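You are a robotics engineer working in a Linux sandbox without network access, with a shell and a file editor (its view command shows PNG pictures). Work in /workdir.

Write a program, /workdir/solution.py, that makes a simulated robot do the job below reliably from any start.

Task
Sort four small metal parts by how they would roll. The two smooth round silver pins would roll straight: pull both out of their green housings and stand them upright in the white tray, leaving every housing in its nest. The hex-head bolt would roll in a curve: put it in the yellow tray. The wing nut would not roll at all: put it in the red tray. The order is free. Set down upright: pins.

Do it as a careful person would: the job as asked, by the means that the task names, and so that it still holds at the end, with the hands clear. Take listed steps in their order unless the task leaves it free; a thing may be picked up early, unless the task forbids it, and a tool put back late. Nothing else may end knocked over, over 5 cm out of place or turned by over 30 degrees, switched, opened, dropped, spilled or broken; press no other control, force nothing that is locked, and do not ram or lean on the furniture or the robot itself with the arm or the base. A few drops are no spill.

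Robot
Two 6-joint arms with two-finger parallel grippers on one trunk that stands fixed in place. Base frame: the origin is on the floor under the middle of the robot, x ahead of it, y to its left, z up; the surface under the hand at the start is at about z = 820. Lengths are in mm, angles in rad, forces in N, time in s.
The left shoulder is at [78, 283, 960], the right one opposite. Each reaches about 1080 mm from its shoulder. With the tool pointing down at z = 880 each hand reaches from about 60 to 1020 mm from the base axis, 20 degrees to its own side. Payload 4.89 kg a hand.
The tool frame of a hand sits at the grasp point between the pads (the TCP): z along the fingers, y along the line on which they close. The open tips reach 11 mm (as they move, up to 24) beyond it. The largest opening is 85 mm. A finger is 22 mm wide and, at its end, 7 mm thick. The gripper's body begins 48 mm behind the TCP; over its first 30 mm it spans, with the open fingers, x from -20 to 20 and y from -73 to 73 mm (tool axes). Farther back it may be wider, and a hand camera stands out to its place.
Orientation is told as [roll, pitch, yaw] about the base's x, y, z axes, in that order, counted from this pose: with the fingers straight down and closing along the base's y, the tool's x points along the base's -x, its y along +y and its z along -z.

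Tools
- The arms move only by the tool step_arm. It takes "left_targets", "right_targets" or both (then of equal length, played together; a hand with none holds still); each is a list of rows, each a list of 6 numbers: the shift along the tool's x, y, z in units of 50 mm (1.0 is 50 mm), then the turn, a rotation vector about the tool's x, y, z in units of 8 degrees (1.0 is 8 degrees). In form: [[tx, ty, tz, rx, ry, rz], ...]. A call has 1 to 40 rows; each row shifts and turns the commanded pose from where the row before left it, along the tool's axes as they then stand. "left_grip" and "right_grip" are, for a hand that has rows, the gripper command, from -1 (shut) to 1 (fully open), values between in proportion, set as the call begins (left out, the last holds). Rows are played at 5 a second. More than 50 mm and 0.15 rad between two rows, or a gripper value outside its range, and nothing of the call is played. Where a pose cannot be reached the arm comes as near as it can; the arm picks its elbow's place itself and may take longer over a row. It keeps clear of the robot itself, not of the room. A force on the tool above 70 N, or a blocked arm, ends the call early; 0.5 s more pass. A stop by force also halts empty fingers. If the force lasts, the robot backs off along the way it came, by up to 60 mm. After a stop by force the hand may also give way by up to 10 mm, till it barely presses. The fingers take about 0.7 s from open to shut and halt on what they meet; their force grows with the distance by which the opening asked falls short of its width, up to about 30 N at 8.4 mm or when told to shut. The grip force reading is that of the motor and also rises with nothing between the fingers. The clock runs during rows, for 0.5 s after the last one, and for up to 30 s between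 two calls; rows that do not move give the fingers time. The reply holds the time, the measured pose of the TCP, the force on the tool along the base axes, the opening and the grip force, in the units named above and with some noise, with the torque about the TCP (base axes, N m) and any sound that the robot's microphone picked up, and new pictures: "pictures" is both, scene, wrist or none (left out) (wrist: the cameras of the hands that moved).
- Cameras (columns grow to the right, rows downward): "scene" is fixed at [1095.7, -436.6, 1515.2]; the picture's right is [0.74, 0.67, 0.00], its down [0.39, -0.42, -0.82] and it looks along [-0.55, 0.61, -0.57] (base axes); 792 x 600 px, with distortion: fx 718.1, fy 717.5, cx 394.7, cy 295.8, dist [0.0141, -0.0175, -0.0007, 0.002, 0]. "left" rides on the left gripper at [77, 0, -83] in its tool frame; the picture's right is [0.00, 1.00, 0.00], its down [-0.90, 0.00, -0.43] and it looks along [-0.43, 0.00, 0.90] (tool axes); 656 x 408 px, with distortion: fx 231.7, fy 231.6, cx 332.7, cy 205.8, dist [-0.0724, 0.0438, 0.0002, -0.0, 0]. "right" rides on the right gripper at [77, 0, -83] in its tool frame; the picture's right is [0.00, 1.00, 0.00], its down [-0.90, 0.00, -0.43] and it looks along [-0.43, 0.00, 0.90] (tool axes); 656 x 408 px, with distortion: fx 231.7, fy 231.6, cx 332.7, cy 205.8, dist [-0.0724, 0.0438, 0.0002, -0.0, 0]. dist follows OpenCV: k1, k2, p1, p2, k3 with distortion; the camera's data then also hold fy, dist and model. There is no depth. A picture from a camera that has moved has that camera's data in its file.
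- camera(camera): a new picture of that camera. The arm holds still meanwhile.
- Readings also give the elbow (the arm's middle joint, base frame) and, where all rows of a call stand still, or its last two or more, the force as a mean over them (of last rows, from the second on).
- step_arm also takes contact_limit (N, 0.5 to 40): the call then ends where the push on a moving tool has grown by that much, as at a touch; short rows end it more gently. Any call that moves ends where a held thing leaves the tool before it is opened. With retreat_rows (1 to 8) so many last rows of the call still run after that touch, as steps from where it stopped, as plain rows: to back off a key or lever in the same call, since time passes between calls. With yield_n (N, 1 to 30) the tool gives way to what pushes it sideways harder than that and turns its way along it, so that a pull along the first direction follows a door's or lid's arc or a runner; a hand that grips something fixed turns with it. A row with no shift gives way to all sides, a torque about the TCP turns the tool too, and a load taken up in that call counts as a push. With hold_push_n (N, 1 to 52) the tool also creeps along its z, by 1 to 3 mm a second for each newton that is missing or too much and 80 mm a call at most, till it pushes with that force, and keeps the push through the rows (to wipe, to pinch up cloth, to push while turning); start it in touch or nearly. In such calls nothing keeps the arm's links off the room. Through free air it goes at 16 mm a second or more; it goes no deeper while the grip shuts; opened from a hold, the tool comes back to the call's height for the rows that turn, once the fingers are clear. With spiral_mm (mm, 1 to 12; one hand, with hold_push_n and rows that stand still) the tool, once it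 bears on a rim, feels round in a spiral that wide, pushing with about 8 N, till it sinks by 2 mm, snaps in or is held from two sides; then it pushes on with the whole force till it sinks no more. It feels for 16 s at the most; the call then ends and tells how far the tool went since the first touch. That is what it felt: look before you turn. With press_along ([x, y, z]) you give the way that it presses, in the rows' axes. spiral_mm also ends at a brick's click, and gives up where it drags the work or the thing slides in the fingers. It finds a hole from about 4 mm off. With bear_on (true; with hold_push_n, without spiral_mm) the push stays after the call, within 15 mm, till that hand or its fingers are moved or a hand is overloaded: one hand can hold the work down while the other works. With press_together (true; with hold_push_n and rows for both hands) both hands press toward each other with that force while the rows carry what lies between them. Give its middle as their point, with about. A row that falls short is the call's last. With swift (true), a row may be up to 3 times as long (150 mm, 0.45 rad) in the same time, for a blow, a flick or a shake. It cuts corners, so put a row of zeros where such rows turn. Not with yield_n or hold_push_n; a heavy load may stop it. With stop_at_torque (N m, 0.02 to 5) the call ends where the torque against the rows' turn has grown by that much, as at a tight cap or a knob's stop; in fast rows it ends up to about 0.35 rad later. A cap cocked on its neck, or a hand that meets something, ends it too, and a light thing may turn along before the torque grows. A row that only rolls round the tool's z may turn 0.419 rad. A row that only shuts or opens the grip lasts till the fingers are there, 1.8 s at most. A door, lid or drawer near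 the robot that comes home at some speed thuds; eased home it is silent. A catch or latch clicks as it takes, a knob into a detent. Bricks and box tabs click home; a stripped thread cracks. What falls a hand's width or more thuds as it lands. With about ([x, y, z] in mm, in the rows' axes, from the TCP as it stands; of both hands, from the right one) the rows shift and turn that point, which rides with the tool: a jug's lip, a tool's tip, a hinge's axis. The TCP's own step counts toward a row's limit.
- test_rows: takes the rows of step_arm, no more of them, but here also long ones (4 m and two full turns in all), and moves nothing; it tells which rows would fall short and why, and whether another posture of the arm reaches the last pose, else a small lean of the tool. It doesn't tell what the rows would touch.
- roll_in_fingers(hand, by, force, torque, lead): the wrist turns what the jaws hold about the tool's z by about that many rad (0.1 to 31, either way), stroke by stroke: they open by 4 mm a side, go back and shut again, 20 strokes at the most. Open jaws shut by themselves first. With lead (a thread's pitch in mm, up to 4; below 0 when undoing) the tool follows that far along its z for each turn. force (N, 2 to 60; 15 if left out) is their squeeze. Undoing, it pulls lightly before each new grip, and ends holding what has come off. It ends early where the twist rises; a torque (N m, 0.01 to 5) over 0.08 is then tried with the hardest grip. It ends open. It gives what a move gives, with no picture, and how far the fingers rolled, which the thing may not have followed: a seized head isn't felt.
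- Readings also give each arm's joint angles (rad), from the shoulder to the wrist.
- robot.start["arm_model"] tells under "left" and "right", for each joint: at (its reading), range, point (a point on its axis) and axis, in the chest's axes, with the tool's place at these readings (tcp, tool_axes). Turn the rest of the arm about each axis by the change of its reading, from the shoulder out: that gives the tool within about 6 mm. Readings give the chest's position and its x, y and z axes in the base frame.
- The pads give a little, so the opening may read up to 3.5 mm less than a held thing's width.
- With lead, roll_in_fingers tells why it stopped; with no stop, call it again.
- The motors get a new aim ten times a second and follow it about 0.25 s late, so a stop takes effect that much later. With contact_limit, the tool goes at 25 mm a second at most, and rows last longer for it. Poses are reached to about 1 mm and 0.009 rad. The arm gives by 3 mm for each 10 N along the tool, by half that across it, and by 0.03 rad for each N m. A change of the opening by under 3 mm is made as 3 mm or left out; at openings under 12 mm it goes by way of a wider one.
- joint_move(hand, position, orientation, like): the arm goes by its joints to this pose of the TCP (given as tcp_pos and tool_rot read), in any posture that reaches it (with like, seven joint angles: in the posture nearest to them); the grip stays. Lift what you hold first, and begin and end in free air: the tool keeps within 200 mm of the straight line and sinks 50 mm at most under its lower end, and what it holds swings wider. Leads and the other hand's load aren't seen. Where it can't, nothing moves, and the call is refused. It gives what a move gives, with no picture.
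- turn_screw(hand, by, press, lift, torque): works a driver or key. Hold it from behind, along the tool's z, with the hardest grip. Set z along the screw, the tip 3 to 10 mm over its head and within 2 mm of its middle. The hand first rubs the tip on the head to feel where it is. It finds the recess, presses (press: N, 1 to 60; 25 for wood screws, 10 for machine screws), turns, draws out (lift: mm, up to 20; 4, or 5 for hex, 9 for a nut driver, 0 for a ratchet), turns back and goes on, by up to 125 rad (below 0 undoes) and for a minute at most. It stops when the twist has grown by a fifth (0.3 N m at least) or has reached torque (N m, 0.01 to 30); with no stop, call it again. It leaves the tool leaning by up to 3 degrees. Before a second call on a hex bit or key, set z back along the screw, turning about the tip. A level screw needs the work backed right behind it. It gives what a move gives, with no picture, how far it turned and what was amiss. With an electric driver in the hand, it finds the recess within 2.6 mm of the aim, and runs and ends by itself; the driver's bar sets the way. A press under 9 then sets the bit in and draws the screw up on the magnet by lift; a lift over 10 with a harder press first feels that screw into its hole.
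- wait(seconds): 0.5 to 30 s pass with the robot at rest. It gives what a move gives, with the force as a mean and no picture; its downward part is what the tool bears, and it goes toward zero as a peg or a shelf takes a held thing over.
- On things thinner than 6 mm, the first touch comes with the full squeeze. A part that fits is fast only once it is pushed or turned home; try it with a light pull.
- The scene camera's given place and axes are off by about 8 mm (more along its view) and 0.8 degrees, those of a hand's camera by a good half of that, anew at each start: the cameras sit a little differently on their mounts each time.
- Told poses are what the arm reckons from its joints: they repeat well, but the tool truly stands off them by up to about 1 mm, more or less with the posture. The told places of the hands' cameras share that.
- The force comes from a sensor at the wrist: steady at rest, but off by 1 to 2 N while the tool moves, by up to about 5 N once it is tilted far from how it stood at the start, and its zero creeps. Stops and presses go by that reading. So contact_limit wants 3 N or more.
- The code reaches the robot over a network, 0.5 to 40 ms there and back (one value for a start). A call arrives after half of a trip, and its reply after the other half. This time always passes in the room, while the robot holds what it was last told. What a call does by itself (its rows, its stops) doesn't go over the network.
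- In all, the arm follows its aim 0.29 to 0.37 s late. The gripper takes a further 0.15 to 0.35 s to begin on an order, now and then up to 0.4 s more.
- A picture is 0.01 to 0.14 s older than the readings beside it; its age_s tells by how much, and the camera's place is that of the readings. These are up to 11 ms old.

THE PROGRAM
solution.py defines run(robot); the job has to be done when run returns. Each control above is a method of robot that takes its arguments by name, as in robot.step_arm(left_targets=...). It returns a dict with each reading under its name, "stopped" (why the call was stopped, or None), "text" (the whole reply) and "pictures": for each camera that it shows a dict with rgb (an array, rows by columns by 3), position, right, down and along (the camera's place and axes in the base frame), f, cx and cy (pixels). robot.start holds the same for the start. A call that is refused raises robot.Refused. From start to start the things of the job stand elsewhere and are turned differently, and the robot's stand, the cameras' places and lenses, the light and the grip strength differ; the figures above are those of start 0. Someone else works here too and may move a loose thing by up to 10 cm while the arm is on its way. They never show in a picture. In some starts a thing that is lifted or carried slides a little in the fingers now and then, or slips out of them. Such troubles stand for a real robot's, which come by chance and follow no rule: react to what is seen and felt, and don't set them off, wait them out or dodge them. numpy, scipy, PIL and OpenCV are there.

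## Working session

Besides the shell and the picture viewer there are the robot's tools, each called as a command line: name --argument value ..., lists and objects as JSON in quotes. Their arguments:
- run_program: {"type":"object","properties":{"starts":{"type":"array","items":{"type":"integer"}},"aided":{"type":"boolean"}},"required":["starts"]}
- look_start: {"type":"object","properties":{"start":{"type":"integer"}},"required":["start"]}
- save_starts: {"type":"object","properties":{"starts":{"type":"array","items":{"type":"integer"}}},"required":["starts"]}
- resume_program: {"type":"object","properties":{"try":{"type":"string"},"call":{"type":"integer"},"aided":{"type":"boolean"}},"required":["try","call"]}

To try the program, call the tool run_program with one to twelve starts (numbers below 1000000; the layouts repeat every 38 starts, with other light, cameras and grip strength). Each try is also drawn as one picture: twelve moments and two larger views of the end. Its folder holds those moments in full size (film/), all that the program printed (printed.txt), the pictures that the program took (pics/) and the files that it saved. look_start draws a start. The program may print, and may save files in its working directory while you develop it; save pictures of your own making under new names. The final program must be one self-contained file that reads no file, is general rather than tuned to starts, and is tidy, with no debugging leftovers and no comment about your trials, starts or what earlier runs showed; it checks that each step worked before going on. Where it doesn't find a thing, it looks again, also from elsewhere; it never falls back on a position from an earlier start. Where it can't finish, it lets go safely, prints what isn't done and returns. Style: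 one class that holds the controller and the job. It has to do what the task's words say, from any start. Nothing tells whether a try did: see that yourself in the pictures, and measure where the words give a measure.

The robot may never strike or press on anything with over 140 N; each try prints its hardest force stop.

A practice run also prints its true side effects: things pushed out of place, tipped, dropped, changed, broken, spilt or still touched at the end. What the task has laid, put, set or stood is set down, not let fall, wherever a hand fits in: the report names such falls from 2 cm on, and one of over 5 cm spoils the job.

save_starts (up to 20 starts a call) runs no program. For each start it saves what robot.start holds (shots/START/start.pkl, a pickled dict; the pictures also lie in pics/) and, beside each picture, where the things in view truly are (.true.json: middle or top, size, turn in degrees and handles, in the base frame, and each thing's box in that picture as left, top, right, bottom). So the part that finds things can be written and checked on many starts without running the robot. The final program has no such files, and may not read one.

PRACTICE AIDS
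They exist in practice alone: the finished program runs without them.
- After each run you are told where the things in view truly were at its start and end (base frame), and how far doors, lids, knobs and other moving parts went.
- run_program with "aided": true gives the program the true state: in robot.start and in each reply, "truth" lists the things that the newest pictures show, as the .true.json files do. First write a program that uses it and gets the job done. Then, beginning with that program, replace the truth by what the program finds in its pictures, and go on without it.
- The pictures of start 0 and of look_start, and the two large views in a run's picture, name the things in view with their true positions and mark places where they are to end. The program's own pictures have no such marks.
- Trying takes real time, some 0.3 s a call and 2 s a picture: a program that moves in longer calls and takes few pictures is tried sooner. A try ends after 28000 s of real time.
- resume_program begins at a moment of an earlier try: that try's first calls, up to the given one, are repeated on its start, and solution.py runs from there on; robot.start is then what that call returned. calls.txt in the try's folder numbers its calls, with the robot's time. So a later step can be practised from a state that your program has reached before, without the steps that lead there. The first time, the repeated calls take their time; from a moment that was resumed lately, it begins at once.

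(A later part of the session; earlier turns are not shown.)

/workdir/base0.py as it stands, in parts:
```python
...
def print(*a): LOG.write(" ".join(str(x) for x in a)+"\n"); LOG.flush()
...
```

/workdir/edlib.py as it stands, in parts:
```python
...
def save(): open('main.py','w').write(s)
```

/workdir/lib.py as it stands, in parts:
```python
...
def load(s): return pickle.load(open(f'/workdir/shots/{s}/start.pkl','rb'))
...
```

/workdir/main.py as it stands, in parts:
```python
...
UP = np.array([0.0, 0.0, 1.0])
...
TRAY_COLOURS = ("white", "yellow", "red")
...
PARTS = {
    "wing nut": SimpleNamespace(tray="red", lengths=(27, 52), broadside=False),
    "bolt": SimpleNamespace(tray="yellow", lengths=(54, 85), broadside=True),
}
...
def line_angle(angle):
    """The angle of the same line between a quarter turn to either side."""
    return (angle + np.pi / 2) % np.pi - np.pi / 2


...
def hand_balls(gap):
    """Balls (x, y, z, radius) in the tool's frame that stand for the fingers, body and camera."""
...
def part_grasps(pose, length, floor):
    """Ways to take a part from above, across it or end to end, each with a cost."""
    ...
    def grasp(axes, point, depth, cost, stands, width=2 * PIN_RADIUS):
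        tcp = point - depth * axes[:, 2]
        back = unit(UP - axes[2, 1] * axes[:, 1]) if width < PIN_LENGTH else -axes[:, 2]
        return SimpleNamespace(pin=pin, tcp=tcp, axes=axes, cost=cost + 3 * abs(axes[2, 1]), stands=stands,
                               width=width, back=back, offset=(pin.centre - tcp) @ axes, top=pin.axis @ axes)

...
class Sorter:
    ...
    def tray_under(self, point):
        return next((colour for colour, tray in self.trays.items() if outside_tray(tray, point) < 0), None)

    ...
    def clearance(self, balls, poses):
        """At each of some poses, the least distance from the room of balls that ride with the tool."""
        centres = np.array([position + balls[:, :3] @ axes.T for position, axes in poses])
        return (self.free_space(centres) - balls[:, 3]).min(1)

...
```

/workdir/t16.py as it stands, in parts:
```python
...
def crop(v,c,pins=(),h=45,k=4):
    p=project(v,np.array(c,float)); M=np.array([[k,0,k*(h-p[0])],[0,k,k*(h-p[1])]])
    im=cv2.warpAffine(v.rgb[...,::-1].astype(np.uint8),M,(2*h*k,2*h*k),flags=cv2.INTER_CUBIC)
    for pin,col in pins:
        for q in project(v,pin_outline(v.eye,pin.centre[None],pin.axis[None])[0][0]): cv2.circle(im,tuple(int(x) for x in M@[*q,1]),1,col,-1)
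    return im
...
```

View /workdir/m.png

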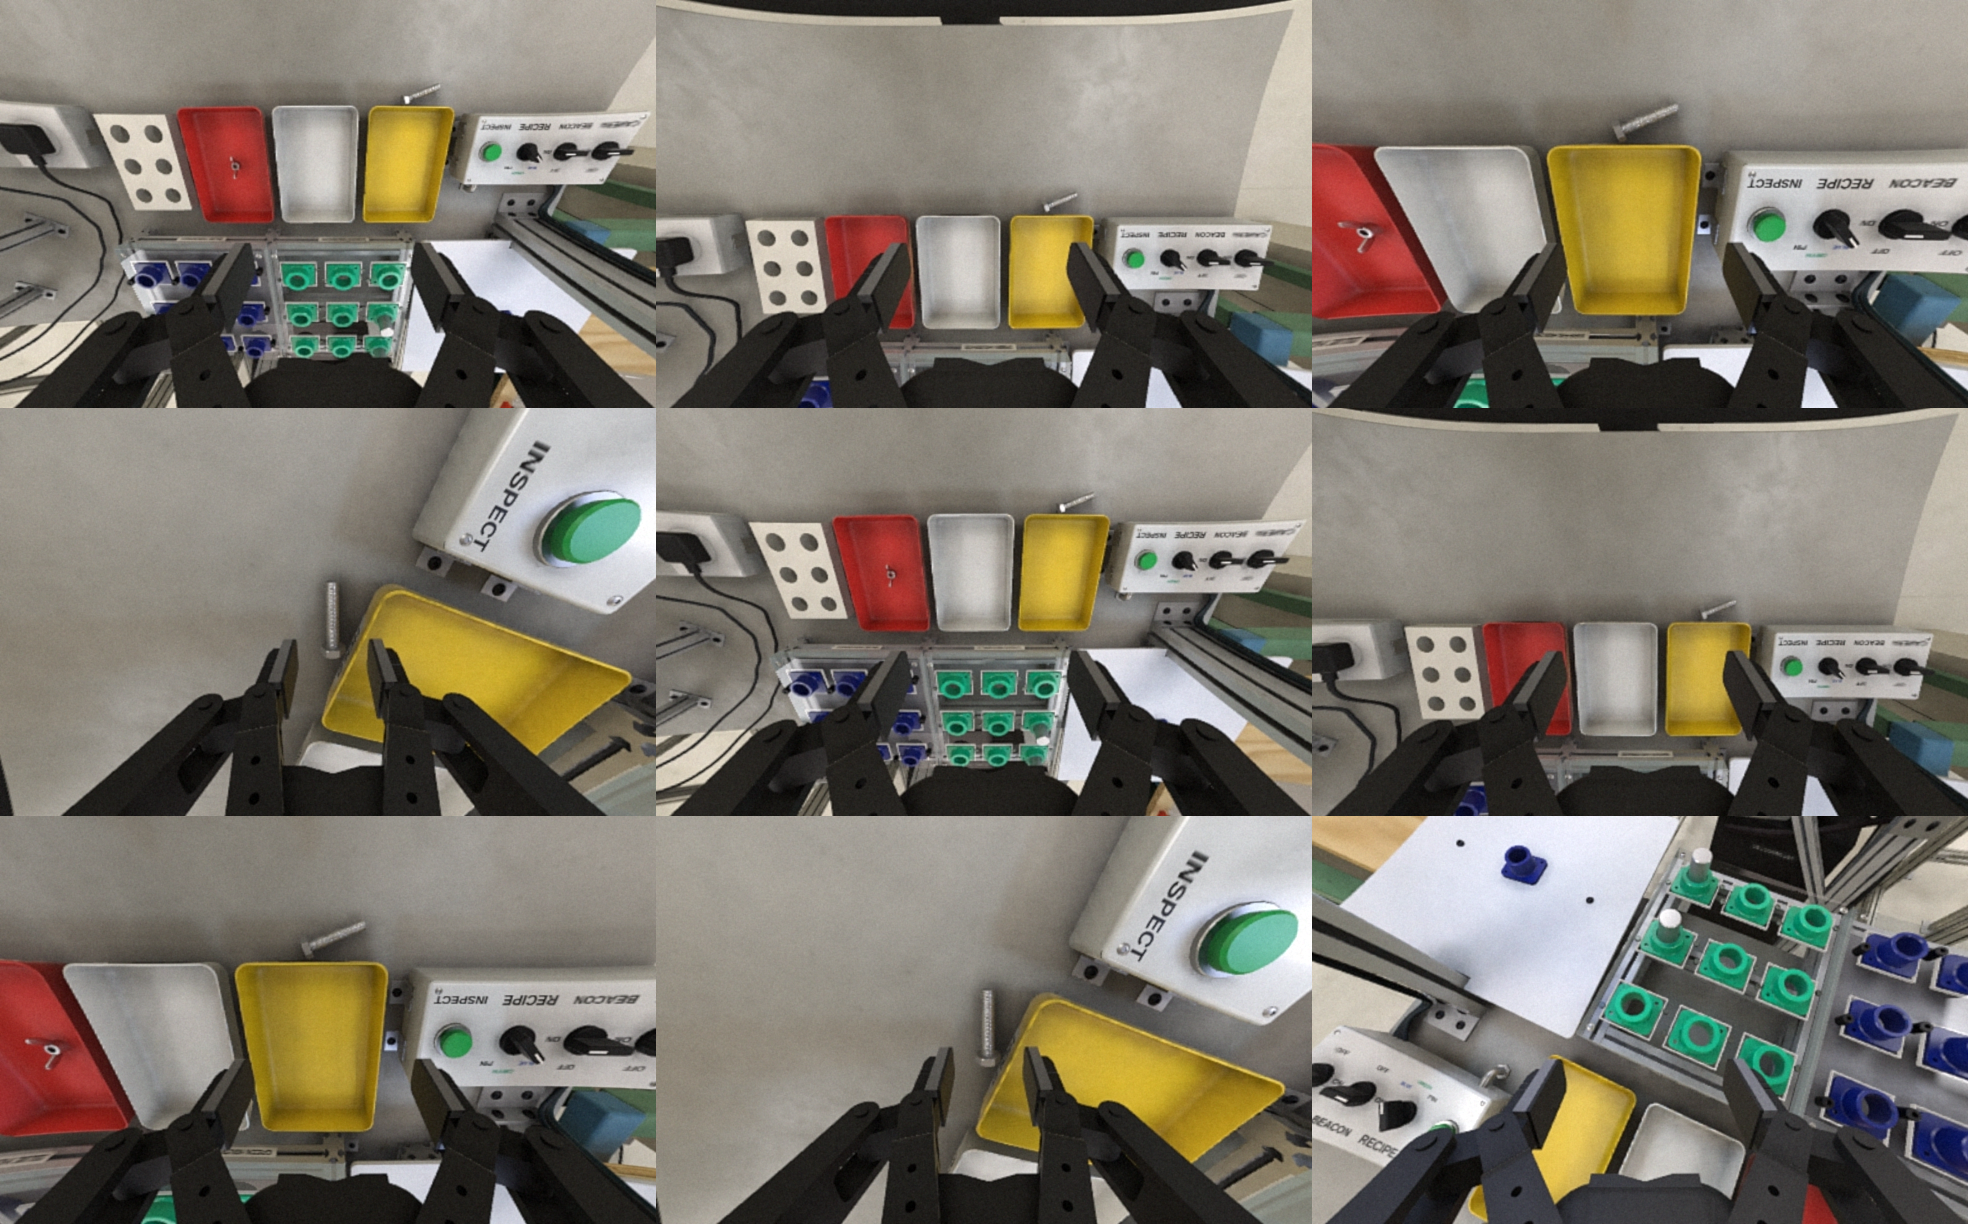

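```bash
cd /workdir && cat main.py tail.py > solution.py && cat job_wall.py && cat slips.py | head -40; cat t41.py
```

```text
def JOB(d):
    rng=np.random.default_rng(int(d.tcp[0]*10)+2); d.prepare(); d.find_trays()
    mv=d.move; st={'on':False}; dead=set()
    def show():
        d.look_from(at(T,1000)-[40,0,0],tool_axes()); return [((np.array(t['centre'])-at(T,0)).round(),round(np.degrees(line_angle(np.radians(t['yaw']))))) for t in d.truth if t['name']==name]
    def move(p,*a,**k):
        if st['on'] and d.gripping and flat_distance(p,T)<3 and flat_distance(d.tcp,T)>120:
            st['on']=False; x=rng.uniform(-135,-100); mv(at(T,p[2])+[x,0,0]); d.gripping=False
            d.play('left',[(d.tcp+[60,0,0],d.axes)],25.0,left_grip=2*(d.gap+7)/85-1); d.withdraw()
            log('X DROP',name,round(x),show()); raise RuntimeError('.')
        return mv(p,*a,**k)
    d.move=move
    for name in ['wing nut']*5+['bolt']*6:
        if name in dead: continue
        d.withdraw(); d.find_trays(); T=d.trays[PARTS[name].tray]; st['on']=True; t0=d.reading['time_s']
        d.attempt(name); d.withdraw(); ok=d.is_sorted(name); r=show()
        log('X END %.0fs'%(d.reading['time_s']-t0),r,ok,'tray',(d.trays[PARTS[name].tray]-T)*[1,1,57])
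        if not r or abs(r[0][0][0])>90: dead.add(name); continue
        c,yaw=r[0]; c=c+at(T,0); yaw=np.radians(yaw)
        try:
            g=max(part_grasps(np.array([*c[:2],yaw]),np.mean(PARTS[name].lengths),824,d.trays.values()),key=lambda g:g.room-g.cost)
            if g.room<-1.5: dead.add(name); continue
            mv(at(g.tcp,900),g.axes,opening=g.opening); d.feel(g.tcp); d.grip(); mv(at(d.tcp,905))
            mv(at(T,905)-[200,0,0],tool_axes(yaw=rng.uniform(-1.4,1.4))); d.feel(at(d.tcp,835)); d.release()
        except RuntimeError as e: log('X reset',e)
import sys,glob,re
for pat in sys.argv[1:]:
  for f in sorted(glob.glob(f'/workdir/runs/{pat}/log.txt')):
    L=open(f).read().split('\n')
    for i,l in enumerate(L):
        if l.startswith('FOOT') and l.endswith('check_grip'):
            foot=re.findall(r'\[(.*?)\]',l); g=next((x for x in L[i::-1] if x.startswith('GRASP')),'')
            gc=re.findall(r'\[(.*?)\]',g)
            t=[re.findall(r"\(' pin', (.*?\]), (.*?), (.*?)\)",x) for x in L[i:i+60] if x.startswith('LOOK')]
            t=[x for x in t if x][:4]; t=max(t,key=len) if t else []
            F=[float(v) for v in foot[0].split()]
            if t:
                c=min(t,key=lambda m:sum((a-b)**2 for a,b in zip(eval(m[0])[:2],F)))
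                C=eval(c[0]); print(f.split('/')[-2],'from',[round(float(v)) for v in gc[0].split()],'foot',[round(v) for v in F],'-> d',[round(a-b) for a,b in zip(C[:2],F)],'z',C[2],'tilt',c[2])
import pickle,cv2,numpy as np,sys
from mont import mont
V=pickle.load(open(f'runs/{sys.argv[1]}/log.pkl','rb'))
ims=[cv2.imdecode(V[int(i)]['pic']['rgb'],1)[...,::-1].copy() for i in sys.argv[2:]]
cv2.imwrite('m.png',mont(ims,2,1.0))
```

run_program --starts '[4038,4035]' --aided true

```text
start 4038: the program ran to its end; ended at 331 s after 191 calls; force stops 0; side effects: none; picture: runs/035_start4038/film.png
truly, at the start (base frame, mm): short aluminium pin middle [871.0, 129.0, 911.0], turned -90.0 degrees; pass tray top [590.0, 5.0, 822.0], turned -90.0 degrees; short aluminium pin middle [972.0, 129.0, 911.0], turned -90.0 degrees; bolt middle [379.0, 14.0, 829.0], turned 89.0 degrees; hold tray middle [590.0, 145.0, 837.0], turned -90.0 degrees; wing nut middle [429.0, -30.0, 830.0], turned -77.0 degrees; reject tray middle [590.0, -135.0, 837.0], turned -90.0 degrees; inspect button middle [555.0, 262.0, 880.0], slid to -0.0 (shut 0.0, open 4.0); recipe dial middle [555.0, 317.0, 880.0], turned to -45.0 degrees (shut -45.0, open 45.0); beacon switch middle [555.0, 372.0, 880.0], turned to 90.0 degrees (shut 0.0, open 90.0); camera switch middle [555.0, 425.0, 880.0], turned to 90.0 degrees (shut 0.0, open 90.0); pass tray middle [590.0, 5.0, 837.0], turned -90.0 degrees; pin block middle [585.0, -275.0, 832.0], turned 0.0 degrees; bearing housing middle [772.0, -136.0, 898.0], turned -91.0 degrees; laptop power plug middle [540.0, -397.0, 865.0], turned 90.0 degrees; bearing housing middle [772.0, -31.0, 897.0], turned -90.0 degrees
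truly, at the end (base frame, mm): short aluminium pin middle [546.0, 4.0, 848.0], turned -91.0 degrees; pass tray top [590.0, 5.0, 822.0], turned -90.0 degrees; short aluminium pin middle [626.0, 3.0, 848.0], turned -91.0 degrees; bolt middle [589.0, 146.0, 833.0], turned 89.0 degrees; hold tray middle [590.0, 145.0, 837.0], turned -90.0 degrees; wing nut middle [586.0, -135.0, 834.0], turned 0.0 degrees; reject tray middle [590.0, -135.0, 837.0], turned -90.0 degrees; bearing housing middle [772.0, -31.0, 897.0], turned -90.0 degrees; bearing housing middle [871.0, -31.0, 897.0], turned -90.0 degrees; bearing housing middle [772.0, -136.0, 898.0], turned -91.0 degrees; bearing housing middle [871.0, -136.0, 898.0], turned -90.0 degrees; bearing housing middle [772.0, 49.0, 897.0], turned -90.0 degrees; bearing housing middle [871.0, 49.0, 897.0], turned -90.0 degrees; bearing housing middle [772.0, -218.0, 898.0], turned -90.0 degrees; bearing housing middle [972.0, -31.0, 897.0], turned -90.0 degrees; bearing housing middle [871.0, -218.0, 898.0], turned -90.0 degrees
truly, parts that move: inspect button slides from 0 (shut) to 4 (open) mm: -0 at the start, -0 to -0 on the way, -0 at the end; recipe dial turns from -45 (shut) to 45 (open) degrees: -45 at the start, -45 to -45 on the way, -45 at the end; beacon switch turns from 0 (shut) to 90 (open) degrees: 90 at the start, 90 to 90 on the way, 90 at the end; camera switch turns from 0 (shut) to 90 (open) degrees: 90 at the start, 90 to 90 on the way, 90 at the end
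bolt: the fingers are empty
pins: the fingers are empty
done

start 4035: the program ran to its end; ended at 241 s after 156 calls; force stops 0; side effects: none; picture: runs/035_start4035/film.png
truly, at the start (base frame, mm): short aluminium pin middle [871.0, 129.0, 911.0], turned -90.0 degrees; pass tray top [590.0, 5.0, 822.0], turned -90.0 degrees; short aluminium pin middle [972.0, 129.0, 911.0], turned -90.0 degrees; bolt middle [248.0, -35.0, 829.0], turned 114.0 degrees; hold tray middle [590.0, 145.0, 837.0], turned -90.0 degrees; wing nut middle [336.0, -70.0, 830.0], turned -156.0 degrees; reject tray middle [590.0, -135.0, 837.0], turned -90.0 degrees; inspect button middle [555.0, 262.0, 880.0], slid to -0.0 (shut 0.0, open 4.0); recipe dial middle [555.0, 317.0, 880.0], turned to -45.0 degrees (shut -45.0, open 45.0); beacon switch middle [555.0, 372.0, 880.0], turned to 90.0 degrees (shut 0.0, open 90.0); camera switch middle [555.0, 425.0, 880.0], turned to 90.0 degrees (shut 0.0, open 90.0); pass tray middle [590.0, 5.0, 837.0], turned -90.0 degrees; bearing housing middle [772.0, 129.0, 897.0], turned -91.0 degrees; pin block middle [585.0, -275.0, 832.0], turned 0.0 degrees; laptop power plug middle [540.0, -397.0, 865.0], turned 90.0 degrees; bearing housing middle [772.0, -136.0, 898.0], turned -91.0 degrees
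truly, at the end (base frame, mm): short aluminium pin middle [549.0, 5.0, 848.0], turned -89.0 degrees; pass tray top [590.0, 5.0, 822.0], turned -90.0 degrees; short aluminium pin middle [628.0, 5.0, 848.0], turned -91.0 degrees; bolt middle [591.0, 146.0, 833.0], turned 89.0 degrees; hold tray middle [590.0, 145.0, 837.0], turned -90.0 degrees; wing nut middle [589.0, -135.0, 834.0], turned 180.0 degrees; reject tray middle [590.0, -135.0, 837.0], turned -90.0 degrees; bearing housing middle [772.0, -31.0, 897.0], turned -90.0 degrees; bearing housing middle [871.0, -31.0, 897.0], turned -90.0 degrees; bearing housing middle [772.0, -136.0, 898.0], turned -91.0 degrees; bearing housing middle [871.0, -136.0, 898.0], turned -90.0 degrees; bearing housing middle [772.0, 49.0, 897.0], turned -90.0 degrees; bearing housing middle [871.0, 49.0, 897.0], turned -90.0 degrees; bearing housing middle [772.0, -218.0, 898.0], turned -90.0 degrees; bearing housing middle [871.0, -218.0, 898.0], turned -90.0 degrees; bearing housing middle [972.0, -31.0, 897.0], turned -90.0 degrees
truly, parts that move: inspect button slides from 0 (shut) to 4 (open) mm: -0 at the start, -0 to -0 on the way, -0 at the end; recipe dial turns from -45 (shut) to 45 (open) degrees: -45 at the start, -45 to -45 on the way, -45 at the end; beacon switch turns from 0 (shut) to 90 (open) degrees: 90 at the start, 90 to 90 on the way, 90 at the end; camera switch turns from 0 (shut) to 90 (open) degrees: 90 at the start, 90 to 90 on the way, 90 at the end
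pins: the fingers are empty
done
```

```bash
cd /workdir && cp main_v5.py solution.py && python3 -c "
import glob,json
d='runs/034_start4038/pics/'
for f in sorted(glob.glob(d+'*_left.json')):
    j=json.load(open(f)); print(f[-13:-10],[round(v) for v in j['position']],end='; ')
print(); print(j)
"; awk '{printf "%s %s %s; ", $1,$2,substr($4,1,4)}' runs/034_start4038/calls.txt | cut -c1500-
```

```text
000 [404, 289, 1288]; 004 [285, 80, 1109]; 006 [485, 30, 1203]; 010 [695, 47, 1163]; 013 [416, 50, 1180]; 015 [411, -33, 1034]; 019 [411, 45, 974]; 028 [511, -133, 971]; 035 [542, -134, 1034]; 039 [418, 51, 1181]; 041 [362, 11, 1034]; 046 [376, 90, 974]; 054 [483, 30, 1203]; 057 [417, 48, 1181]; 059 [330, 72, 1033]; 063 [340, 150, 974]; 072 [590, 220, 972]; 079 [543, 144, 1034]; 083 [712, 81, 1144]; 085 [808, -61, 1144]; 087 [519, -159, 1145]; 089 [400, 11, 1144]; 092 [480, 140, 1144]; 094 [570, -11, 1144]; 101 [872, 129, 1104]; 105 [871, 128, 1049]; 107 [872, 128, 1077]; 114 [626, 4, 1042]; 123 [543, 2, 1064]; 126 [710, 79, 1144]; 128 [810, -60, 1144]; 135 [972, 128, 1105]; 139 [972, 130, 1048]; 142 [973, 130, 1077]; 150 [484, 31, 1204]; 153 [710, 79, 1143]; 155 [809, -59, 1145]; 157 [484, 30, 1203]; 160 [542, 1, 1064]; 163 [709, 80, 1145]; 165 [810, -60, 1143]; 167 [520, -159, 1145]; 169 [400, 11, 1143]; 171 [481, 141, 1145]; 174 [570, -12, 1143]; 176 [910, 59, 1087]; 178 [880, -9, 1085]; 193 [483, 30, 1205]; 196 [710, 80, 1142]; 198 [810, -60, 1143]; 200 [483, 29, 1203]; 203 [542, 0, 1064]; 206 [709, 80, 1144]; 208 [810, -61, 1143]; 210 [519, -160, 1143]; 212 [399, 8, 1144]; 214 [481, 140, 1143]; 216 [570, -10, 1143]; 219 [921, 65, 1086]; 221 [889, 0, 1086]; 245 [526, 12, 970]; 254 [543, 0, 1065]; 258 [711, 80, 1145]; 260 [808, -60, 1144]; 262 [484, 31, 1203]; 265 [542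, 1, 1064]; 268 [710, 79, 1144]; 270 [810, -60, 1143]; 272 [520, -160, 1144]; 274 [400, 11, 1144]; 276 [481, 140, 1145]; 278 [570, -12, 1142]; 280 [613, 3, 1086]; 282 [582, -64, 1085]; 294 [496, 1, 943]; 303 [542, 2, 1064]; 305 [622, 2, 1063]; 307 [541, -135, 1033]; 309 [543, 144, 1033]; 311 [543, 1, 1064]; 313 [625, 3, 1065]; 317 [710, 80, 1144]; 319 [809, -60, 1144]; 
{'position': [808.6, -60.2, 1144.1], 'right': [0.4266, -0.9045, 0.0018], 'down': [-0.8744, -0.413, -0.2545], 'along': [0.2309, 0.107, -0.9671], 'f': 231.7, 'cx': 332.7, 'cy': 205.8, 'fy': 231.6, 'dist': [-0.0724, 0.0438, 0.0002, -0.0, 0], 'model': 'radial', 'age_s': 0.044}
tep; 105 178.4 came; 106 180.7 step; 107 180.9 test; 108 182.4 step; 109 185.7 step; 110 186.6 step; 111 186.6 came; 112 187.7 step; 113 189.3 step; 114 190.8 step; 115 190.9 came; 116 192.3 step; 117 192.3 came; 118 192.5 test; 119 194.7 step; 120 194.7 test; 121 198.1 step; 122 199.0 step; 123 206.9 step; 124 206.9 came; 125 221.5 step; 126 221.6 came; 127 223.3 step; 128 223.4 came; 129 230.8 step; 130 230.8 came; 131 244.1 step; 132 244.2 came; 133 245.2 step; 134 247.3 step; 135 247.3 came; 136 249.1 step; 137 249.1 came; 138 251.7 step; 139 251.7 came; 140 253.7 step; 141 253.7 came; 142 255.5 step; 143 255.6 came; 144 257.3 step; 145 257.3 came; 146 263.1 step; 147 263.1 came; 148 264.4 step; 149 264.5 came; 150 278.1 step; 151 282.1 test; 152 287.6 step; 153 290.5 step; 154 291.4 step; 155 294.3 step; 156 296.4 step; 157 297.7 step; 158 299.2 wait; 159 299.6 step; 160 300.5 step; 161 303.6 step; 162 303.6 came; 163 317.4 step; 164 317.4 came; 165 319.3 step; 166 319.3 came; 167 326.8 step; 168 326.8 came; 169 341.6 step; 170 341.6 came; 171 342.6 step; 172 344.5 step; 173 344.5 came; 174 346.3 step; 175 346.3 came; 176 348.9 step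; 177 348.9 came; 178 350.9 step; 179 350.9 came; 180 352.7 step; 181 352.7 came; 182 354.5 step; 183 354.6 came; 184 360.0 step; 185 360.1 came; 186 361.4 step; 187 361.4 came; 188 373.8 step; 189 376.3 test; 190 376.4 test; 191 376.4 test; 192 376.5 test; 193 376.6 test; 194 376.6 test; 195 376.7 test; 196 376.7 test; 197 376.8 test; 198 382.3 step; 199 385.0 step; 200 385.9 step; 201 388.8 step; 202 390.9 step; 203 392.2 step; 204 392.3 test; 205 393.4 step; 206 393.4 test; 207 402.4 step; 208 403.7 step; 209 403.7 came; 210 404.1 test; 211 409.0 step; 212 410.8 step; 213 412.1 step; 214 413.4 step; 215 414.3 step; 216 423.0 step; 217 423.9 step; 218 423.9 came; 219 424.9 step; 220 426.8 step; 221 426.9 came; 222 428.6 step; 223 428.7 came; 224 436.1 step; 225 436.1 came; 226 449.2 step; 227 449.2 came; 228 450.2 step; 229 452.1 step; 230 452.2 came; 231 453.9 step; 232 454.0 came; 233 456.6 step; 234 456.6 came; 235 458.6 step; 236 458.6 came; 237 460.4 step; 238 460.4 came; 239 462.4 step; 240 462.4 came; 241 467.3 step; 242 467.3 came; 243 468.7 step; 244 468.7 came; 245 478.5 step; 246 481.7 test; 247 487.4 step; 248 488.3 step; 249 489.6 step; 250 492.5 step; 251 493.9 step; 252 495.2 step; 253 495.3 test; 254 496.6 step; 255 496.6 came; 256 497.1 test; 257 504.9 step; 258 506.9 step; 259 508.2 step; 260 509.5 step; 261 510.4 step; 262 511.9 step; 263 511.9 came; 264 513.3 step; 265 513.4 came; 266 520.4 step; 267 520.4 came; 268 522.9 step; 269 522.9 came; 270 530.0 step; 271 530.0 came; 272 531.4 step; 273 531.4 came; 274 532.4 step; 275 533.9 step; 276 533.9 came; 277 535.7 step; 278 535.7 came; 279 536.7 step; 
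```

```bash
cd /workdir && python3 -c "
from PIL import Image
d='runs/034_start4038/pics/'
fs=['142','176','178','219','221','280']
m=Image.new('RGB',(656*3,408*2))
for i,f in enumerate(fs):
    im=Image.open(d+f+'_left.png').crop((168,40,496,244)).resize((656,408),Image.LANCZOS)
    m.paste(im,((i%3)*656,(i//3)*408))
m.save('m.png')
"
```

```text
(no output)
```

View /workdir/m.png

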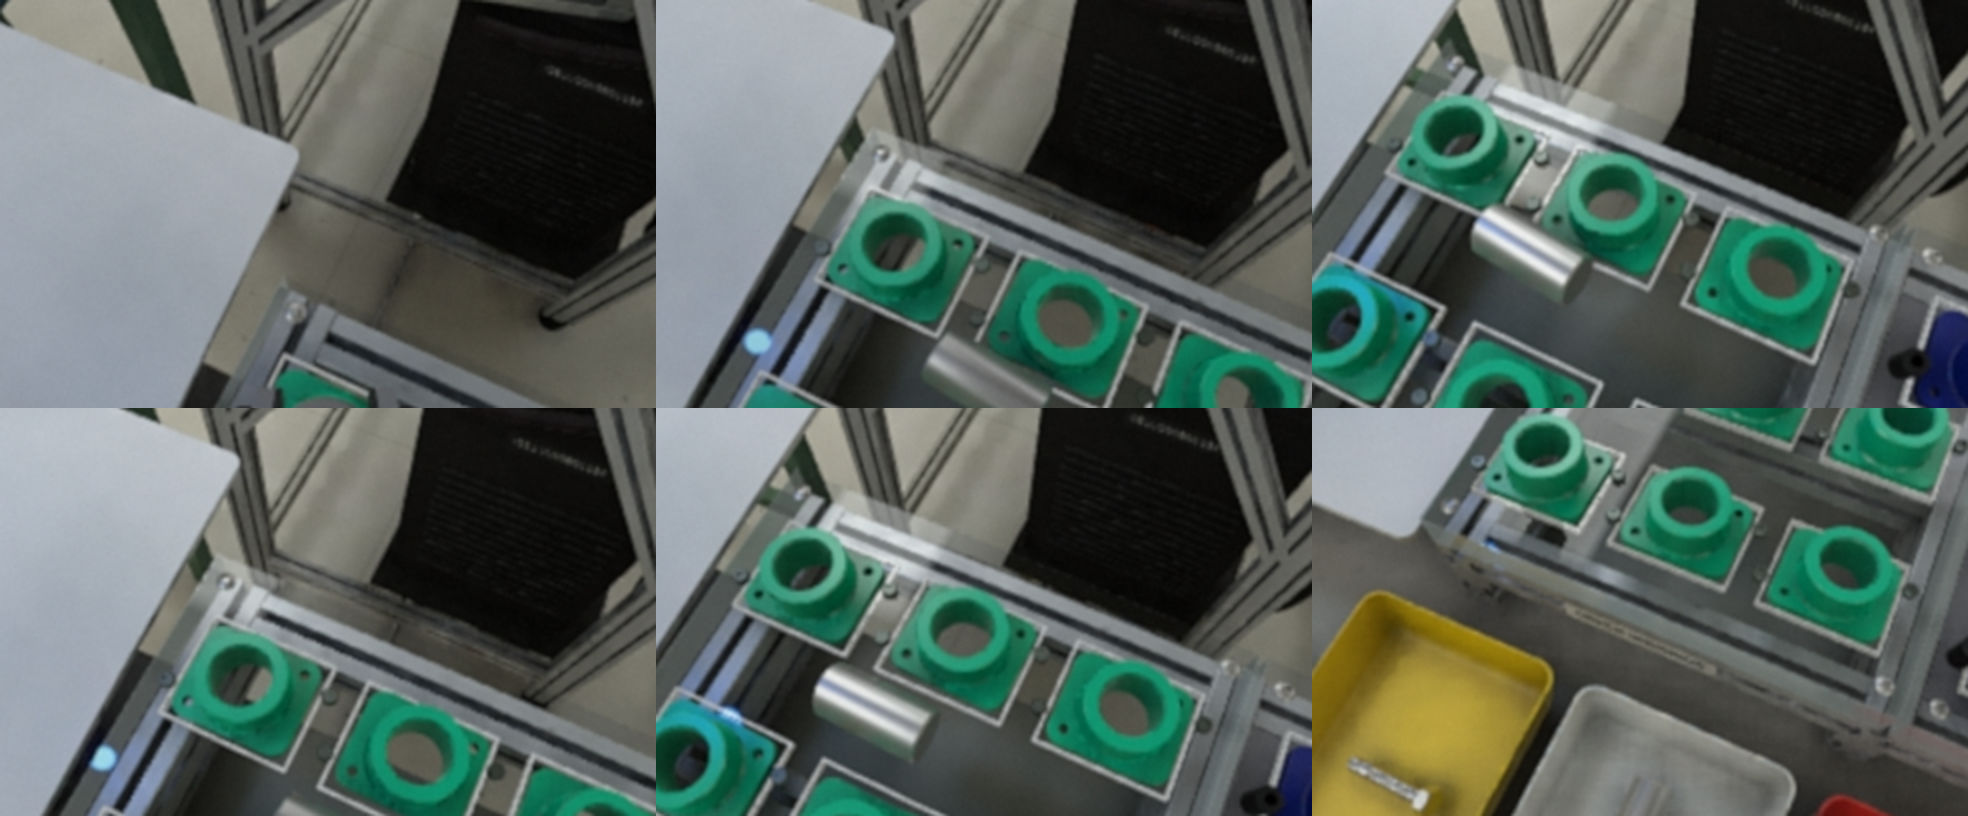

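```bash
cd /workdir && cat job_flip.py | head -40; cat > solution.py <<'E'
def run(robot):
    r=robot.camera(camera='scene')
    print(r['left_tcp_pos'],r['left_tool_rot'],r['left_finger_gap'])
    for t in r['truth']:
        if 'pin' in t['name'] and 'block' not in t['name']: print(t)
E
```

```text
def JOB(d):
    d.prepare(); d.find_trays(); d.find_rack(); A=leaning_axes(); W=d.trays['white']
    P=lambda:sorted([t for t in d.truth if 'alum' in t['name']],key=lambda t:t['centre'][0])
    show=lambda:[(t['centre'],t['tilt']) for t in P()]
    d.attempt('pins'); d.withdraw()
    for n,spot in enumerate([(50,40),(-50,-40)]):
        if len(d.stood)<2: return
        pin=max(d.stood,key=lambda p:p.centre[0]); d.stood=[p for p in d.stood if p is not pin]; d.other_pins=[]
        g=next(pin_grasps(pin)); d.take_pin(g,49.); d.lift_pin(g); off=d.axes@g.offset
        c=at(d.rack[:2]+spot,915); d.move(at(d.tcp,1000)); d.move(at(c-off,1000)); d.move(c-off+20*UP); d.set_down((c-off)[2]); d.withdraw()
        d.last_known[pin.number]=make_pin(c+[0,50,10],UP,pin.number,True); t0=d.reading['time_s']
        d.attempt('pins'); d.withdraw(); d.look_from(at(W,1030),A); log('X END %.0fs'%(d.reading['time_s']-t0),show())
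```

resume_program --try "034_start4038" --call 122 --aided true

```text
start 4038: the program crashed; ended at 199 s after 1 calls; force stops 0; side effects: short pin tipped; picture: runs/036_start4038/film.png
truly, at the start (base frame, mm): short aluminium pin middle [871.0, 129.0, 911.0], turned -90.0 degrees; pass tray top [590.0, 5.0, 822.0], turned -90.0 degrees; short aluminium pin middle [972.0, 129.0, 911.0], turned -90.0 degrees; bolt middle [379.0, 14.0, 829.0], turned 89.0 degrees; hold tray middle [590.0, 145.0, 837.0], turned -90.0 degrees; wing nut middle [429.0, -30.0, 830.0], turned -77.0 degrees; reject tray middle [590.0, -135.0, 837.0], turned -90.0 degrees; inspect button middle [555.0, 262.0, 880.0], slid to -0.0 (shut 0.0, open 4.0); recipe dial middle [555.0, 317.0, 880.0], turned to -45.0 degrees (shut -45.0, open 45.0); beacon switch middle [555.0, 372.0, 880.0], turned to 90.0 degrees (shut 0.0, open 90.0); camera switch middle [555.0, 425.0, 880.0], turned to 90.0 degrees (shut 0.0, open 90.0); pass tray middle [590.0, 5.0, 837.0], turned -90.0 degrees; pin block middle [585.0, -275.0, 832.0], turned 0.0 degrees; bearing housing middle [772.0, -136.0, 898.0], turned -91.0 degrees; laptop power plug middle [540.0, -397.0, 865.0], turned 90.0 degrees; bearing housing middle [772.0, -31.0, 897.0], turned -90.0 degrees
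truly, at the end (base frame, mm): short aluminium pin middle [545.0, 3.0, 848.0], turned -91.0 degrees; pass tray top [590.0, 5.0, 822.0], turned -90.0 degrees; short aluminium pin middle [934.0, 68.0, 903.0], turned 173.0 degrees; bolt middle [590.0, 145.0, 833.0], turned 89.0 degrees; hold tray middle [590.0, 145.0, 837.0], turned -90.0 degrees; wing nut middle [586.0, -135.0, 834.0], turned 0.0 degrees; reject tray middle [590.0, -135.0, 837.0], turned -90.0 degrees; bearing housing middle [869.0, 48.0, 897.0], turned -90.0 degrees; bearing housing middle [973.0, 48.0, 897.0], turned -91.0 degrees; bearing housing middle [871.0, -31.0, 897.0], turned -90.0 degrees; bearing housing middle [972.0, -31.0, 897.0], turned -90.0 degrees; bearing housing middle [871.0, 129.0, 897.0], turned -90.0 degrees; bearing housing middle [972.0, 129.0, 897.0], turned -89.0 degrees; bearing housing middle [772.0, 49.0, 897.0], turned -90.0 degrees; bearing housing middle [772.0, -31.0, 897.0], turned -90.0 degrees; bearing housing middle [871.0, -136.0, 898.0], turned -90.0 degrees
truly, parts that move: inspect button slides from 0 (shut) to 4 (open) mm: -0 at the start, -0 to -0 on the way, -0 at the end; recipe dial turns from -45 (shut) to 45 (open) degrees: -45 at the start, -45 to -45 on the way, -45 at the end; beacon switch turns from 0 (shut) to 90 (open) degrees: 90 at the start, 90 to 90 on the way, 90 at the end; camera switch turns from 0 (shut) to 90 (open) degrees: 90 at the start, 90 to 90 on the way, 90 at the end
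Traceback (most recent call last):
  File "solution.py", line 3, in run
    print(r['left_tcp_pos'],r['left_tool_rot'],r['left_finger_gap'])
          ~^^^^^^^^^^^^^^^^
KeyError: 'left_tcp_pos'
```

```bash
cd /workdir && cat > solution.py <<'E'
def run(robot):
    s=robot.start
    print(s.get('left_tcp_pos'),s.get('left_tool_rot'),s.get('left_finger_gap'),s.get('stopped'))
    r=robot.camera(camera='scene')
    for t in r['truth']:
        if 'alum' in t['name']: print(t)
E
```

```text
(no output)
```

resume_program --try "034_start4038" --call 121 --aided true

```text
start 4038: the program ran to its end; ended at 198 s after 1 calls; force stops 0; side effects: short pin tipped; picture: runs/037_start4038/film.png
truly, at the start (base frame, mm): short aluminium pin middle [871.0, 129.0, 911.0], turned -90.0 degrees; pass tray top [590.0, 5.0, 822.0], turned -90.0 degrees; short aluminium pin middle [972.0, 129.0, 911.0], turned -90.0 degrees; bolt middle [379.0, 14.0, 829.0], turned 89.0 degrees; hold tray middle [590.0, 145.0, 837.0], turned -90.0 degrees; wing nut middle [429.0, -30.0, 830.0], turned -77.0 degrees; reject tray middle [590.0, -135.0, 837.0], turned -90.0 degrees; inspect button middle [555.0, 262.0, 880.0], slid to -0.0 (shut 0.0, open 4.0); recipe dial middle [555.0, 317.0, 880.0], turned to -45.0 degrees (shut -45.0, open 45.0); beacon switch middle [555.0, 372.0, 880.0], turned to 90.0 degrees (shut 0.0, open 90.0); camera switch middle [555.0, 425.0, 880.0], turned to 90.0 degrees (shut 0.0, open 90.0); pass tray middle [590.0, 5.0, 837.0], turned -90.0 degrees; pin block middle [585.0, -275.0, 832.0], turned 0.0 degrees; bearing housing middle [772.0, -136.0, 898.0], turned -91.0 degrees; laptop power plug middle [540.0, -397.0, 865.0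], turned 90.0 degrees; bearing housing middle [772.0, -31.0, 897.0], turned -90.0 degrees
truly, at the end (base frame, mm): short aluminium pin middle [545.0, 3.0, 848.0], turned -91.0 degrees; pass tray top [590.0, 5.0, 822.0], turned -90.0 degrees; short aluminium pin middle [936.0, 67.0, 903.0], turned 173.0 degrees; bolt middle [590.0, 145.0, 833.0], turned 89.0 degrees; hold tray middle [590.0, 145.0, 837.0], turned -90.0 degrees; wing nut middle [586.0, -135.0, 834.0], turned 0.0 degrees; reject tray middle [590.0, -135.0, 837.0], turned -90.0 degrees; bearing housing middle [869.0, 48.0, 897.0], turned -90.0 degrees; bearing housing middle [973.0, 48.0, 897.0], turned -91.0 degrees; bearing housing middle [871.0, -31.0, 897.0], turned -90.0 degrees; bearing housing middle [972.0, -31.0, 897.0], turned -90.0 degrees; bearing housing middle [871.0, 129.0, 897.0], turned -90.0 degrees; bearing housing middle [972.0, 129.0, 897.0], turned -89.0 degrees; bearing housing middle [772.0, 49.0, 897.0], turned -90.0 degrees; bearing housing middle [772.0, -31.0, 897.0], turned -90.0 degrees; bearing housing middle [871.0, -136.0, 898.0], turned -90.0 degrees
truly, parts that move: inspect button slides from 0 (shut) to 4 (open) mm: -0 at the start, -0 to -0 on the way, -0 at the end; recipe dial turns from -45 (shut) to 45 (open) degrees: -45 at the start, -45 to -45 on the way, -45 at the end; beacon switch turns from 0 (shut) to 90 (open) degrees: 90 at the start, 90 to 90 on the way, 90 at the end; camera switch turns from 0 (shut) to 90 (open) degrees: 90 at the start, 90 to 90 on the way, 90 at the end
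[918.3, 32.9, 963.0] [-0.002, 0.693, -2.707] 0.0 stopped in row 12 (left hand): the held thing left the tool; the commanded pose is now the measured one
{'name': 'short aluminium pin', 'centre': [545.0, 3.0, 848.0], 'size': [25.0, 25.0, 48.0], 'yaw': -91.0, 'tilt': 0, 'foot_top_z': [824.0, 872.0]}
{'name': 'short aluminium pin', 'centre': [936.0, 67.0, 903.0], 'size': [25.0, 25.0, 48.0], 'yaw': 173.0, 'tilt': 90, 'foot_top_z': [888.0, 918.0]}
```

```bash
cd /workdir && cp main_v5.py solution.py; python3 slips.py '0*' 2>&1 | tail -60; ls runs | cut -c1-3 | uniq -c | tr '\n' ' '; grep -l "pins: the fingers are empty" runs/*/printed.txt | wc -l; cat job_lane.py
```

```text
013_start42 from [973, 131, 911] foot [972, 130, 905] -> d [54, 3] z 914.0 tilt 180
013_start56 from [1024, 178, 911] foot [1023, 180, 904] -> d [-1, -2] z 911.0 tilt 0
015_start41 from [627, 53, 836] foot [546, 55, 851] -> d [13, 1] z 848.0 tilt 180
015_start41 from [544, 47, 837] foot [520, 45, 854] -> d [19, 3] z 836.0 tilt 90
015_start41 from [570, 12, 837] foot [560, -10, 846] -> d [12, 24] z 837.0 tilt 90
016_start56 from [1023, 179, 911] foot [973, 171, 915] -> d [-2, 9] z 914.0 tilt 0
016_start56 from [971, 180, 915] foot [972, 180, 909] -> d [0, -3] z 914.0 tilt 0
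016_start56 from [676, 53, 848] foot [1023, 178, 896] -> d [0, 1] z 911.0 tilt 0
016_start56 from [676, 53, 848] foot [1024, 180, 904] -> d [-11, -7] z 924.0 tilt 38
017_start56 from [923, 178, 911] foot [873, 137, 915] -> d [-1, 4] z 914.0 tilt 0
017_start56 from [872, 141, 915] foot [873, 100, 915] -> d [4, -6] z 914.0 tilt 0
017_start56 from [677, 53, 848] foot [676, 52, 868] -> d [-30, 19] z 837.0 tilt 90
017_start56 from [678, 53, 848] foot [677, 53, 842] -> d [0, 3] z 848.0 tilt 0
018_start44 from [630, 4, 848] foot [629, 5, 852] -> d [6, -6] z 848.0 tilt 0
018_start56 from [677, 53, 848] foot [676, 54, 852] -> d [-3, 44] z 848.0 tilt 0
018_start56 from [677, 54, 848] foot [676, 54, 852] -> d [-39, -33] z 836.0 tilt 90
018_start56 from [679, 63, 835] foot [703, 64, 864] -> d [-57, -6] z 837.0 tilt 90
021_start2001 from [967, 178, 931] foot [949, 179, 915] -> d [-28, -1] z 914.0 tilt 0
021_start2001 from [627, 54, 848] foot [626, 53, 851] -> d [0, -7] z 848.0 tilt 0
021_start2001 from [628, 55, 848] foot [628, 55, 824] -> d [-22, -11] z 837.0 tilt 90
021_start2012 from [625, 3, 848] foot [624, 2, 824] -> d [-2, -2] z 848.0 tilt 0
021_start2012 from [864, 127, 931] foot [691, 9, 912] -> d [3, 104] z 844.0 tilt 180
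021_start2012 from [694, 114, 847] foot [693, 113, 823] -> d [0, 0] z 844.0 tilt 180
025_start2053 from [630, -119, 836] foot [630, -119, 893] -> d [-47, 32] z 836.0 tilt 90
025_start2053 from [628, -97, 838] foot [628, -97, 838] -> d [6, 3] z 837.0 tilt 90
035_start4035 from [869, 129, 911] foot [870, 130, 911] -> d [1, -1] z 911.0 tilt 0
035_start4038 from [975, 130, 911] foot [926, 54, 939] -> d [-1, 0] z 914.0 tilt 0
      1 003       6 004      12 005       4 006       8 007       1 008       4 009       4 010       1 011       3 012       4 013       3 014       3 015       4 016       3 017       3 018       1 019       6 020       6 021       1 022       3 023       1 024       2 025      10 026       3 027       4 028       4 029       4 030       4 031      12 032       1 033      12 034       2 035       1 036       1 037 19
def JOB(d):
    d.mount=np.zeros(4); A=leaning_axes(); off=14*UP-15.6*A[:,2]
    d.play('right',np.array([350.,-450,1200]),tool_axes(),35.)
    d.look_from(np.array([560.,100,1050]),A); d.look_from(np.array([780.,60,1030]),A)
    P=lambda:[t for t in d.truth if 'alum' in t['name']]
    h=min(P(),key=lambda t:t['centre'][0])['centre']; rack=np.array([h[0],h[1]-80,0.])
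    for n in range(22):
        d.look_from(at(rack,1000)+[-40,0,0],A)
        up=[t for t in P() if t['tilt']<8 and t['centre'][2]>900]
        log('X state',[(list(np.array(t['centre'])-rack),t['yaw'],t['tilt']) for t in P()])
        if not up: break
        c=np.array(min(up,key=lambda t:t['centre'][0])['centre']); housed=c[2]<912
        lane=rack[0]+(50 if c[0]-rack[0]>25 else -50); y=rack[1]+(-80 if c[1]>rack[1] else 80)
        try:
            d.move(c+off+50*UP,A,opening=44.); d.feel(c+off); d.grip(); t0=d.reading['time_s']
            way=[(at(c,955 if housed else 943),10.)]+[(np.array([lane,c[1],955]),10.)]*int(housed)+[(np.array([lane,y,943]),10. if n%2 else 20.)]
            for p,s in way: d.move(p+off,A,s)
            d.move(at(d.tcp,915+off[2]+26)); short=d.feel(at(d.tcp,914+off[2]-12)); d.check_grip(); d.release(); log('X ok slide',round(short-12))
        except RuntimeError as e:
            log('X slip',e,'from',c-rack,'to',p-rack,'step',s,'stop',d.tcp-off-rack,'t',round(d.reading['time_s']-t0,1))
        d.withdraw()
```

```bash
cd /workdir && cat edlib.py; cat > t46.py <<'E'
import sys,importlib,numpy as np,time
M=importlib.import_module(sys.argv[1]); globals().update(vars(M))
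class R: start=dict(left_tcp_pos=[0,0,0],left_tool_rot=[0,0,0])
s=Sorter(R); s.rack=np.array([871.,49,0]); s.trays={c:np.array([590.,y,0]) for c,y in zip(TRAY_COLOURS,(5,145,-135))}
def best(name,pose):
    def room(grasp):
        fingers = np.vstack([hand_balls(gap) for gap in np.linspace(grasp.width, grasp.opening, 6)])
        return min(5.0, *s.clearance(fingers, [(grasp.tcp + 3 * UP, grasp.axes)]))
    g=max(part_grasps(pose,np.mean(PARTS[name].lengths),824 if s.tray_under(pose) else 820),key=lambda g:room(g)-g.cost)
    return g,room(g)
for name,half in (('bolt',35),('wing nut',19)):
  for side,x0 in ((-1,495),(1,502)):
    print(name,'outside' if side<0 else 'inside','rows: angle to wall; cols: gap of nearest end to rim')
    for th in range(0,91,10):
        row=[]
        for gap in ((0,4,8,12,18,24,30) if side<0 else (8,12,18,24,30)):
            d=gap+half*np.sin(np.radians(th))*.9
            g,r=best(name,np.array([x0+side*d,5.,line_angle(np.radians(90+th))]))
            row.append('%5.1f%s%2.0f/%.1f'%(r,'E' if g.endwise else ' ',g.opening,g.cost))
        print('%3d'%th,' '.join(row))
E
python3 t46.py main_v5
```

```text
s=open('main.py').read()
def rep(a,b,n=1):
    global s
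    assert s.count(a)==n,(s.count(a),a)
    s=s.replace(a,b)
def between(a,b,new):
    global s
    i=s.index(a); j=s.index(b,i)
    s=s[:i]+new+s[j:]
def save(): open('main.py','w').write(s)
bolt outside rows: angle to wall; cols: gap of nearest end to rim
  0   1.0E84/1.6   1.0 40/0.7   4.0E84/2.3   5.0E84/2.3   5.0E84/1.6   5.0E84/1.6   5.0 40/0.7
 10  -1.2 40/1.5   0.4E84/1.6   0.2E84/2.3   4.2E84/2.3   5.0E84/2.3   5.0E84/1.6   5.0 40/0.7
 20  -2.7 40/0.0  -3.0 40/0.0  -2.8 40/0.0   0.7 40/1.9   5.0 40/1.9   5.0 40/0.7   5.0 40/0.0
 30  -2.8 40/0.0   1.3 40/1.9   5.0 40/1.9   5.0 40/1.1   5.0 40/0.4   5.0 40/0.0   5.0 40/0.0
 40   5.0 40/1.9   4.9 40/1.1   5.0 40/1.1   5.0 40/0.4   5.0 40/0.0   5.0 40/0.0   5.0 40/0.0
 50   5.0 40/1.1   5.0 40/0.4   5.0 40/0.4   5.0 40/0.0   5.0 40/0.0   5.0 40/0.0   5.0 40/0.0
 60   5.0 40/0.4   5.0 40/0.0   5.0 40/0.0   5.0 40/0.0   5.0 40/0.0   5.0 40/0.0   5.0 40/0.0
 70   5.0 40/0.0   5.0 40/0.0   5.0 40/0.0   5.0 40/0.0   5.0 40/0.0   5.0 40/0.0   5.0 40/0.0
 80   5.0 40/0.0   5.0 40/0.0   5.0 40/0.0   5.0 40/0.0   5.0 40/0.0   5.0 40/0.0   5.0 40/0.0
 90   5.0 40/0.0   5.0 40/0.0   5.0 40/0.0   5.0 40/0.0   5.0 40/0.0   5.0 40/0.0   5.0 40/0.0
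bolt inside rows: angle to wall; cols: gap of nearest end to rim
  0   3.0E84/2.3   4.4E84/2.3   4.4E84/1.6   4.4E84/1.6   4.3 40/0.7
 10   0.3E84/2.3   2.9E84/2.3   3.2E84/1.6   3.5 40/1.5   5.0 40/0.7
 20   0.1 40/1.9   0.9 40/1.1   5.0 40/1.9   5.0 40/0.7   5.0 40/0.0
 30   4.6 40/1.9   4.6 40/1.1   5.0 40/0.7   5.0 40/0.0   5.0 40/0.0
 40   5.0 40/1.1   5.0 40/0.4   5.0 40/0.0   5.0 40/0.0   5.0 40/0.0
 50   5.0 40/0.4   5.0 40/0.0   5.0 40/0.0   5.0 40/0.0   5.0 40/0.0
 60   5.0 40/0.0   5.0 40/0.0   5.0 40/0.0   5.0 40/0.0   5.0 40/0.0
 70   5.0 40/0.0   5.0 40/0.0   5.0 40/0.0   5.0 40/0.0   5.0 40/0.0
 80   5.0 40/0.0   5.0 40/0.0   5.0 40/0.0   5.0 40/0.0   5.0 40/0.0
 90   5.0 40/0.0   5.0 40/0.0   5.0 40/0.0   5.0 40/0.0   5.0 40/0.0
wing nut outside rows: angle to wall; cols: gap of nearest end to rim
  0   1.0E54/1.6   1.0 40/0.7   4.0E54/2.3   5.0E54/2.3   5.0E54/1.6   5.0E54/1.6   5.0 40/0.7
 10  -0.1 40/0.7   0.3E54/1.6   0.1E54/2.3   4.1E54/2.3   5.0E54/2.3   5.0E54/1.6   5.0 40/0.7
 20   0.9 40/1.9  -2.8 40/0.0  -3.0 40/0.0   0.4E54/2.3   5.0E54/2.3   5.0 40/1.1   5.0 40/0.7
 30  -2.9 40/0.0  -2.9 40/0.0  -2.8 40/0.0   2.1 40/1.9   5.0 40/1.9   5.0 40/0.7   5.0 40/0.0
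 40  -2.7 40/0.0   0.8 40/1.9   4.8 40/1.9   5.0 40/1.9   4.3 40/0.4   5.0 40/0.4   5.0 40/0.0
 50   3.6 40/1.9   5.0 40/1.9   5.0 40/1.1   4.9 40/0.4   5.0 40/0.4   5.0 40/0.0   5.0 40/0.0
 60   5.0 40/1.2   5.0 40/1.1   5.0 40/0.4   5.0 40/0.4   5.0 40/0.0   5.0 40/0.0   5.0 40/0.0
 70   5.0 40/1.1   5.0 40/0.4   5.0 40/0.4   5.0 40/0.0   5.0 40/0.0   5.0 40/0.0   5.0 40/0.0
 80   5.0 40/0.8   4.3 40/0.0   5.0 40/0.0   5.0 40/0.0   5.0 40/0.0   5.0 40/0.0   5.0 40/0.0
 90   5.0 40/0.0   5.0 40/0.0   5.0 40/0.0   5.0 40/0.0   5.0 40/0.0   5.0 40/0.0   5.0 40/0.0
wing nut inside rows: angle to wall; cols: gap of nearest end to rim
  0   3.0E54/2.3   5.0E54/2.3   5.0E54/1.6   5.0E54/1.6   4.3 40/0.7
 10   0.4E54/2.3   3.8E54/2.3   5.0E54/2.3   5.0E54/1.6   5.0 40/0.7
 20  -2.9 40/0.0   1.2E54/2.3   5.0E54/2.3   5.0E54/1.6   5.0 40/0.7
 30   0.9 40/1.9   1.9 40/1.9   5.0 40/1.9   5.0 40/1.1   5.0 40/0.4
 40   4.1 40/1.9   5.0 40/1.9   5.0 40/1.1   5.0 40/0.4   5.0 40/0.0
 50   5.0 40/1.2   5.0 40/1.1   5.0 40/0.4   5.0 40/0.0   5.0 40/0.0
 60   5.0 40/0.4   5.0 40/0.4   5.0 40/0.0   5.0 40/0.0   5.0 40/0.0
 70   5.0 40/0.4   5.0 40/0.0   5.0 40/0.0   5.0 40/0.0   5.0 40/0.0
 80   5.0 40/0.0   5.0 40/0.0   5.0 40/0.0   5.0 40/0.0   5.0 40/0.0
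 90   5.0 40/0.0   5.0 40/0.0   5.0 40/0.0   5.0 40/0.0   5.0 40/0.0
```

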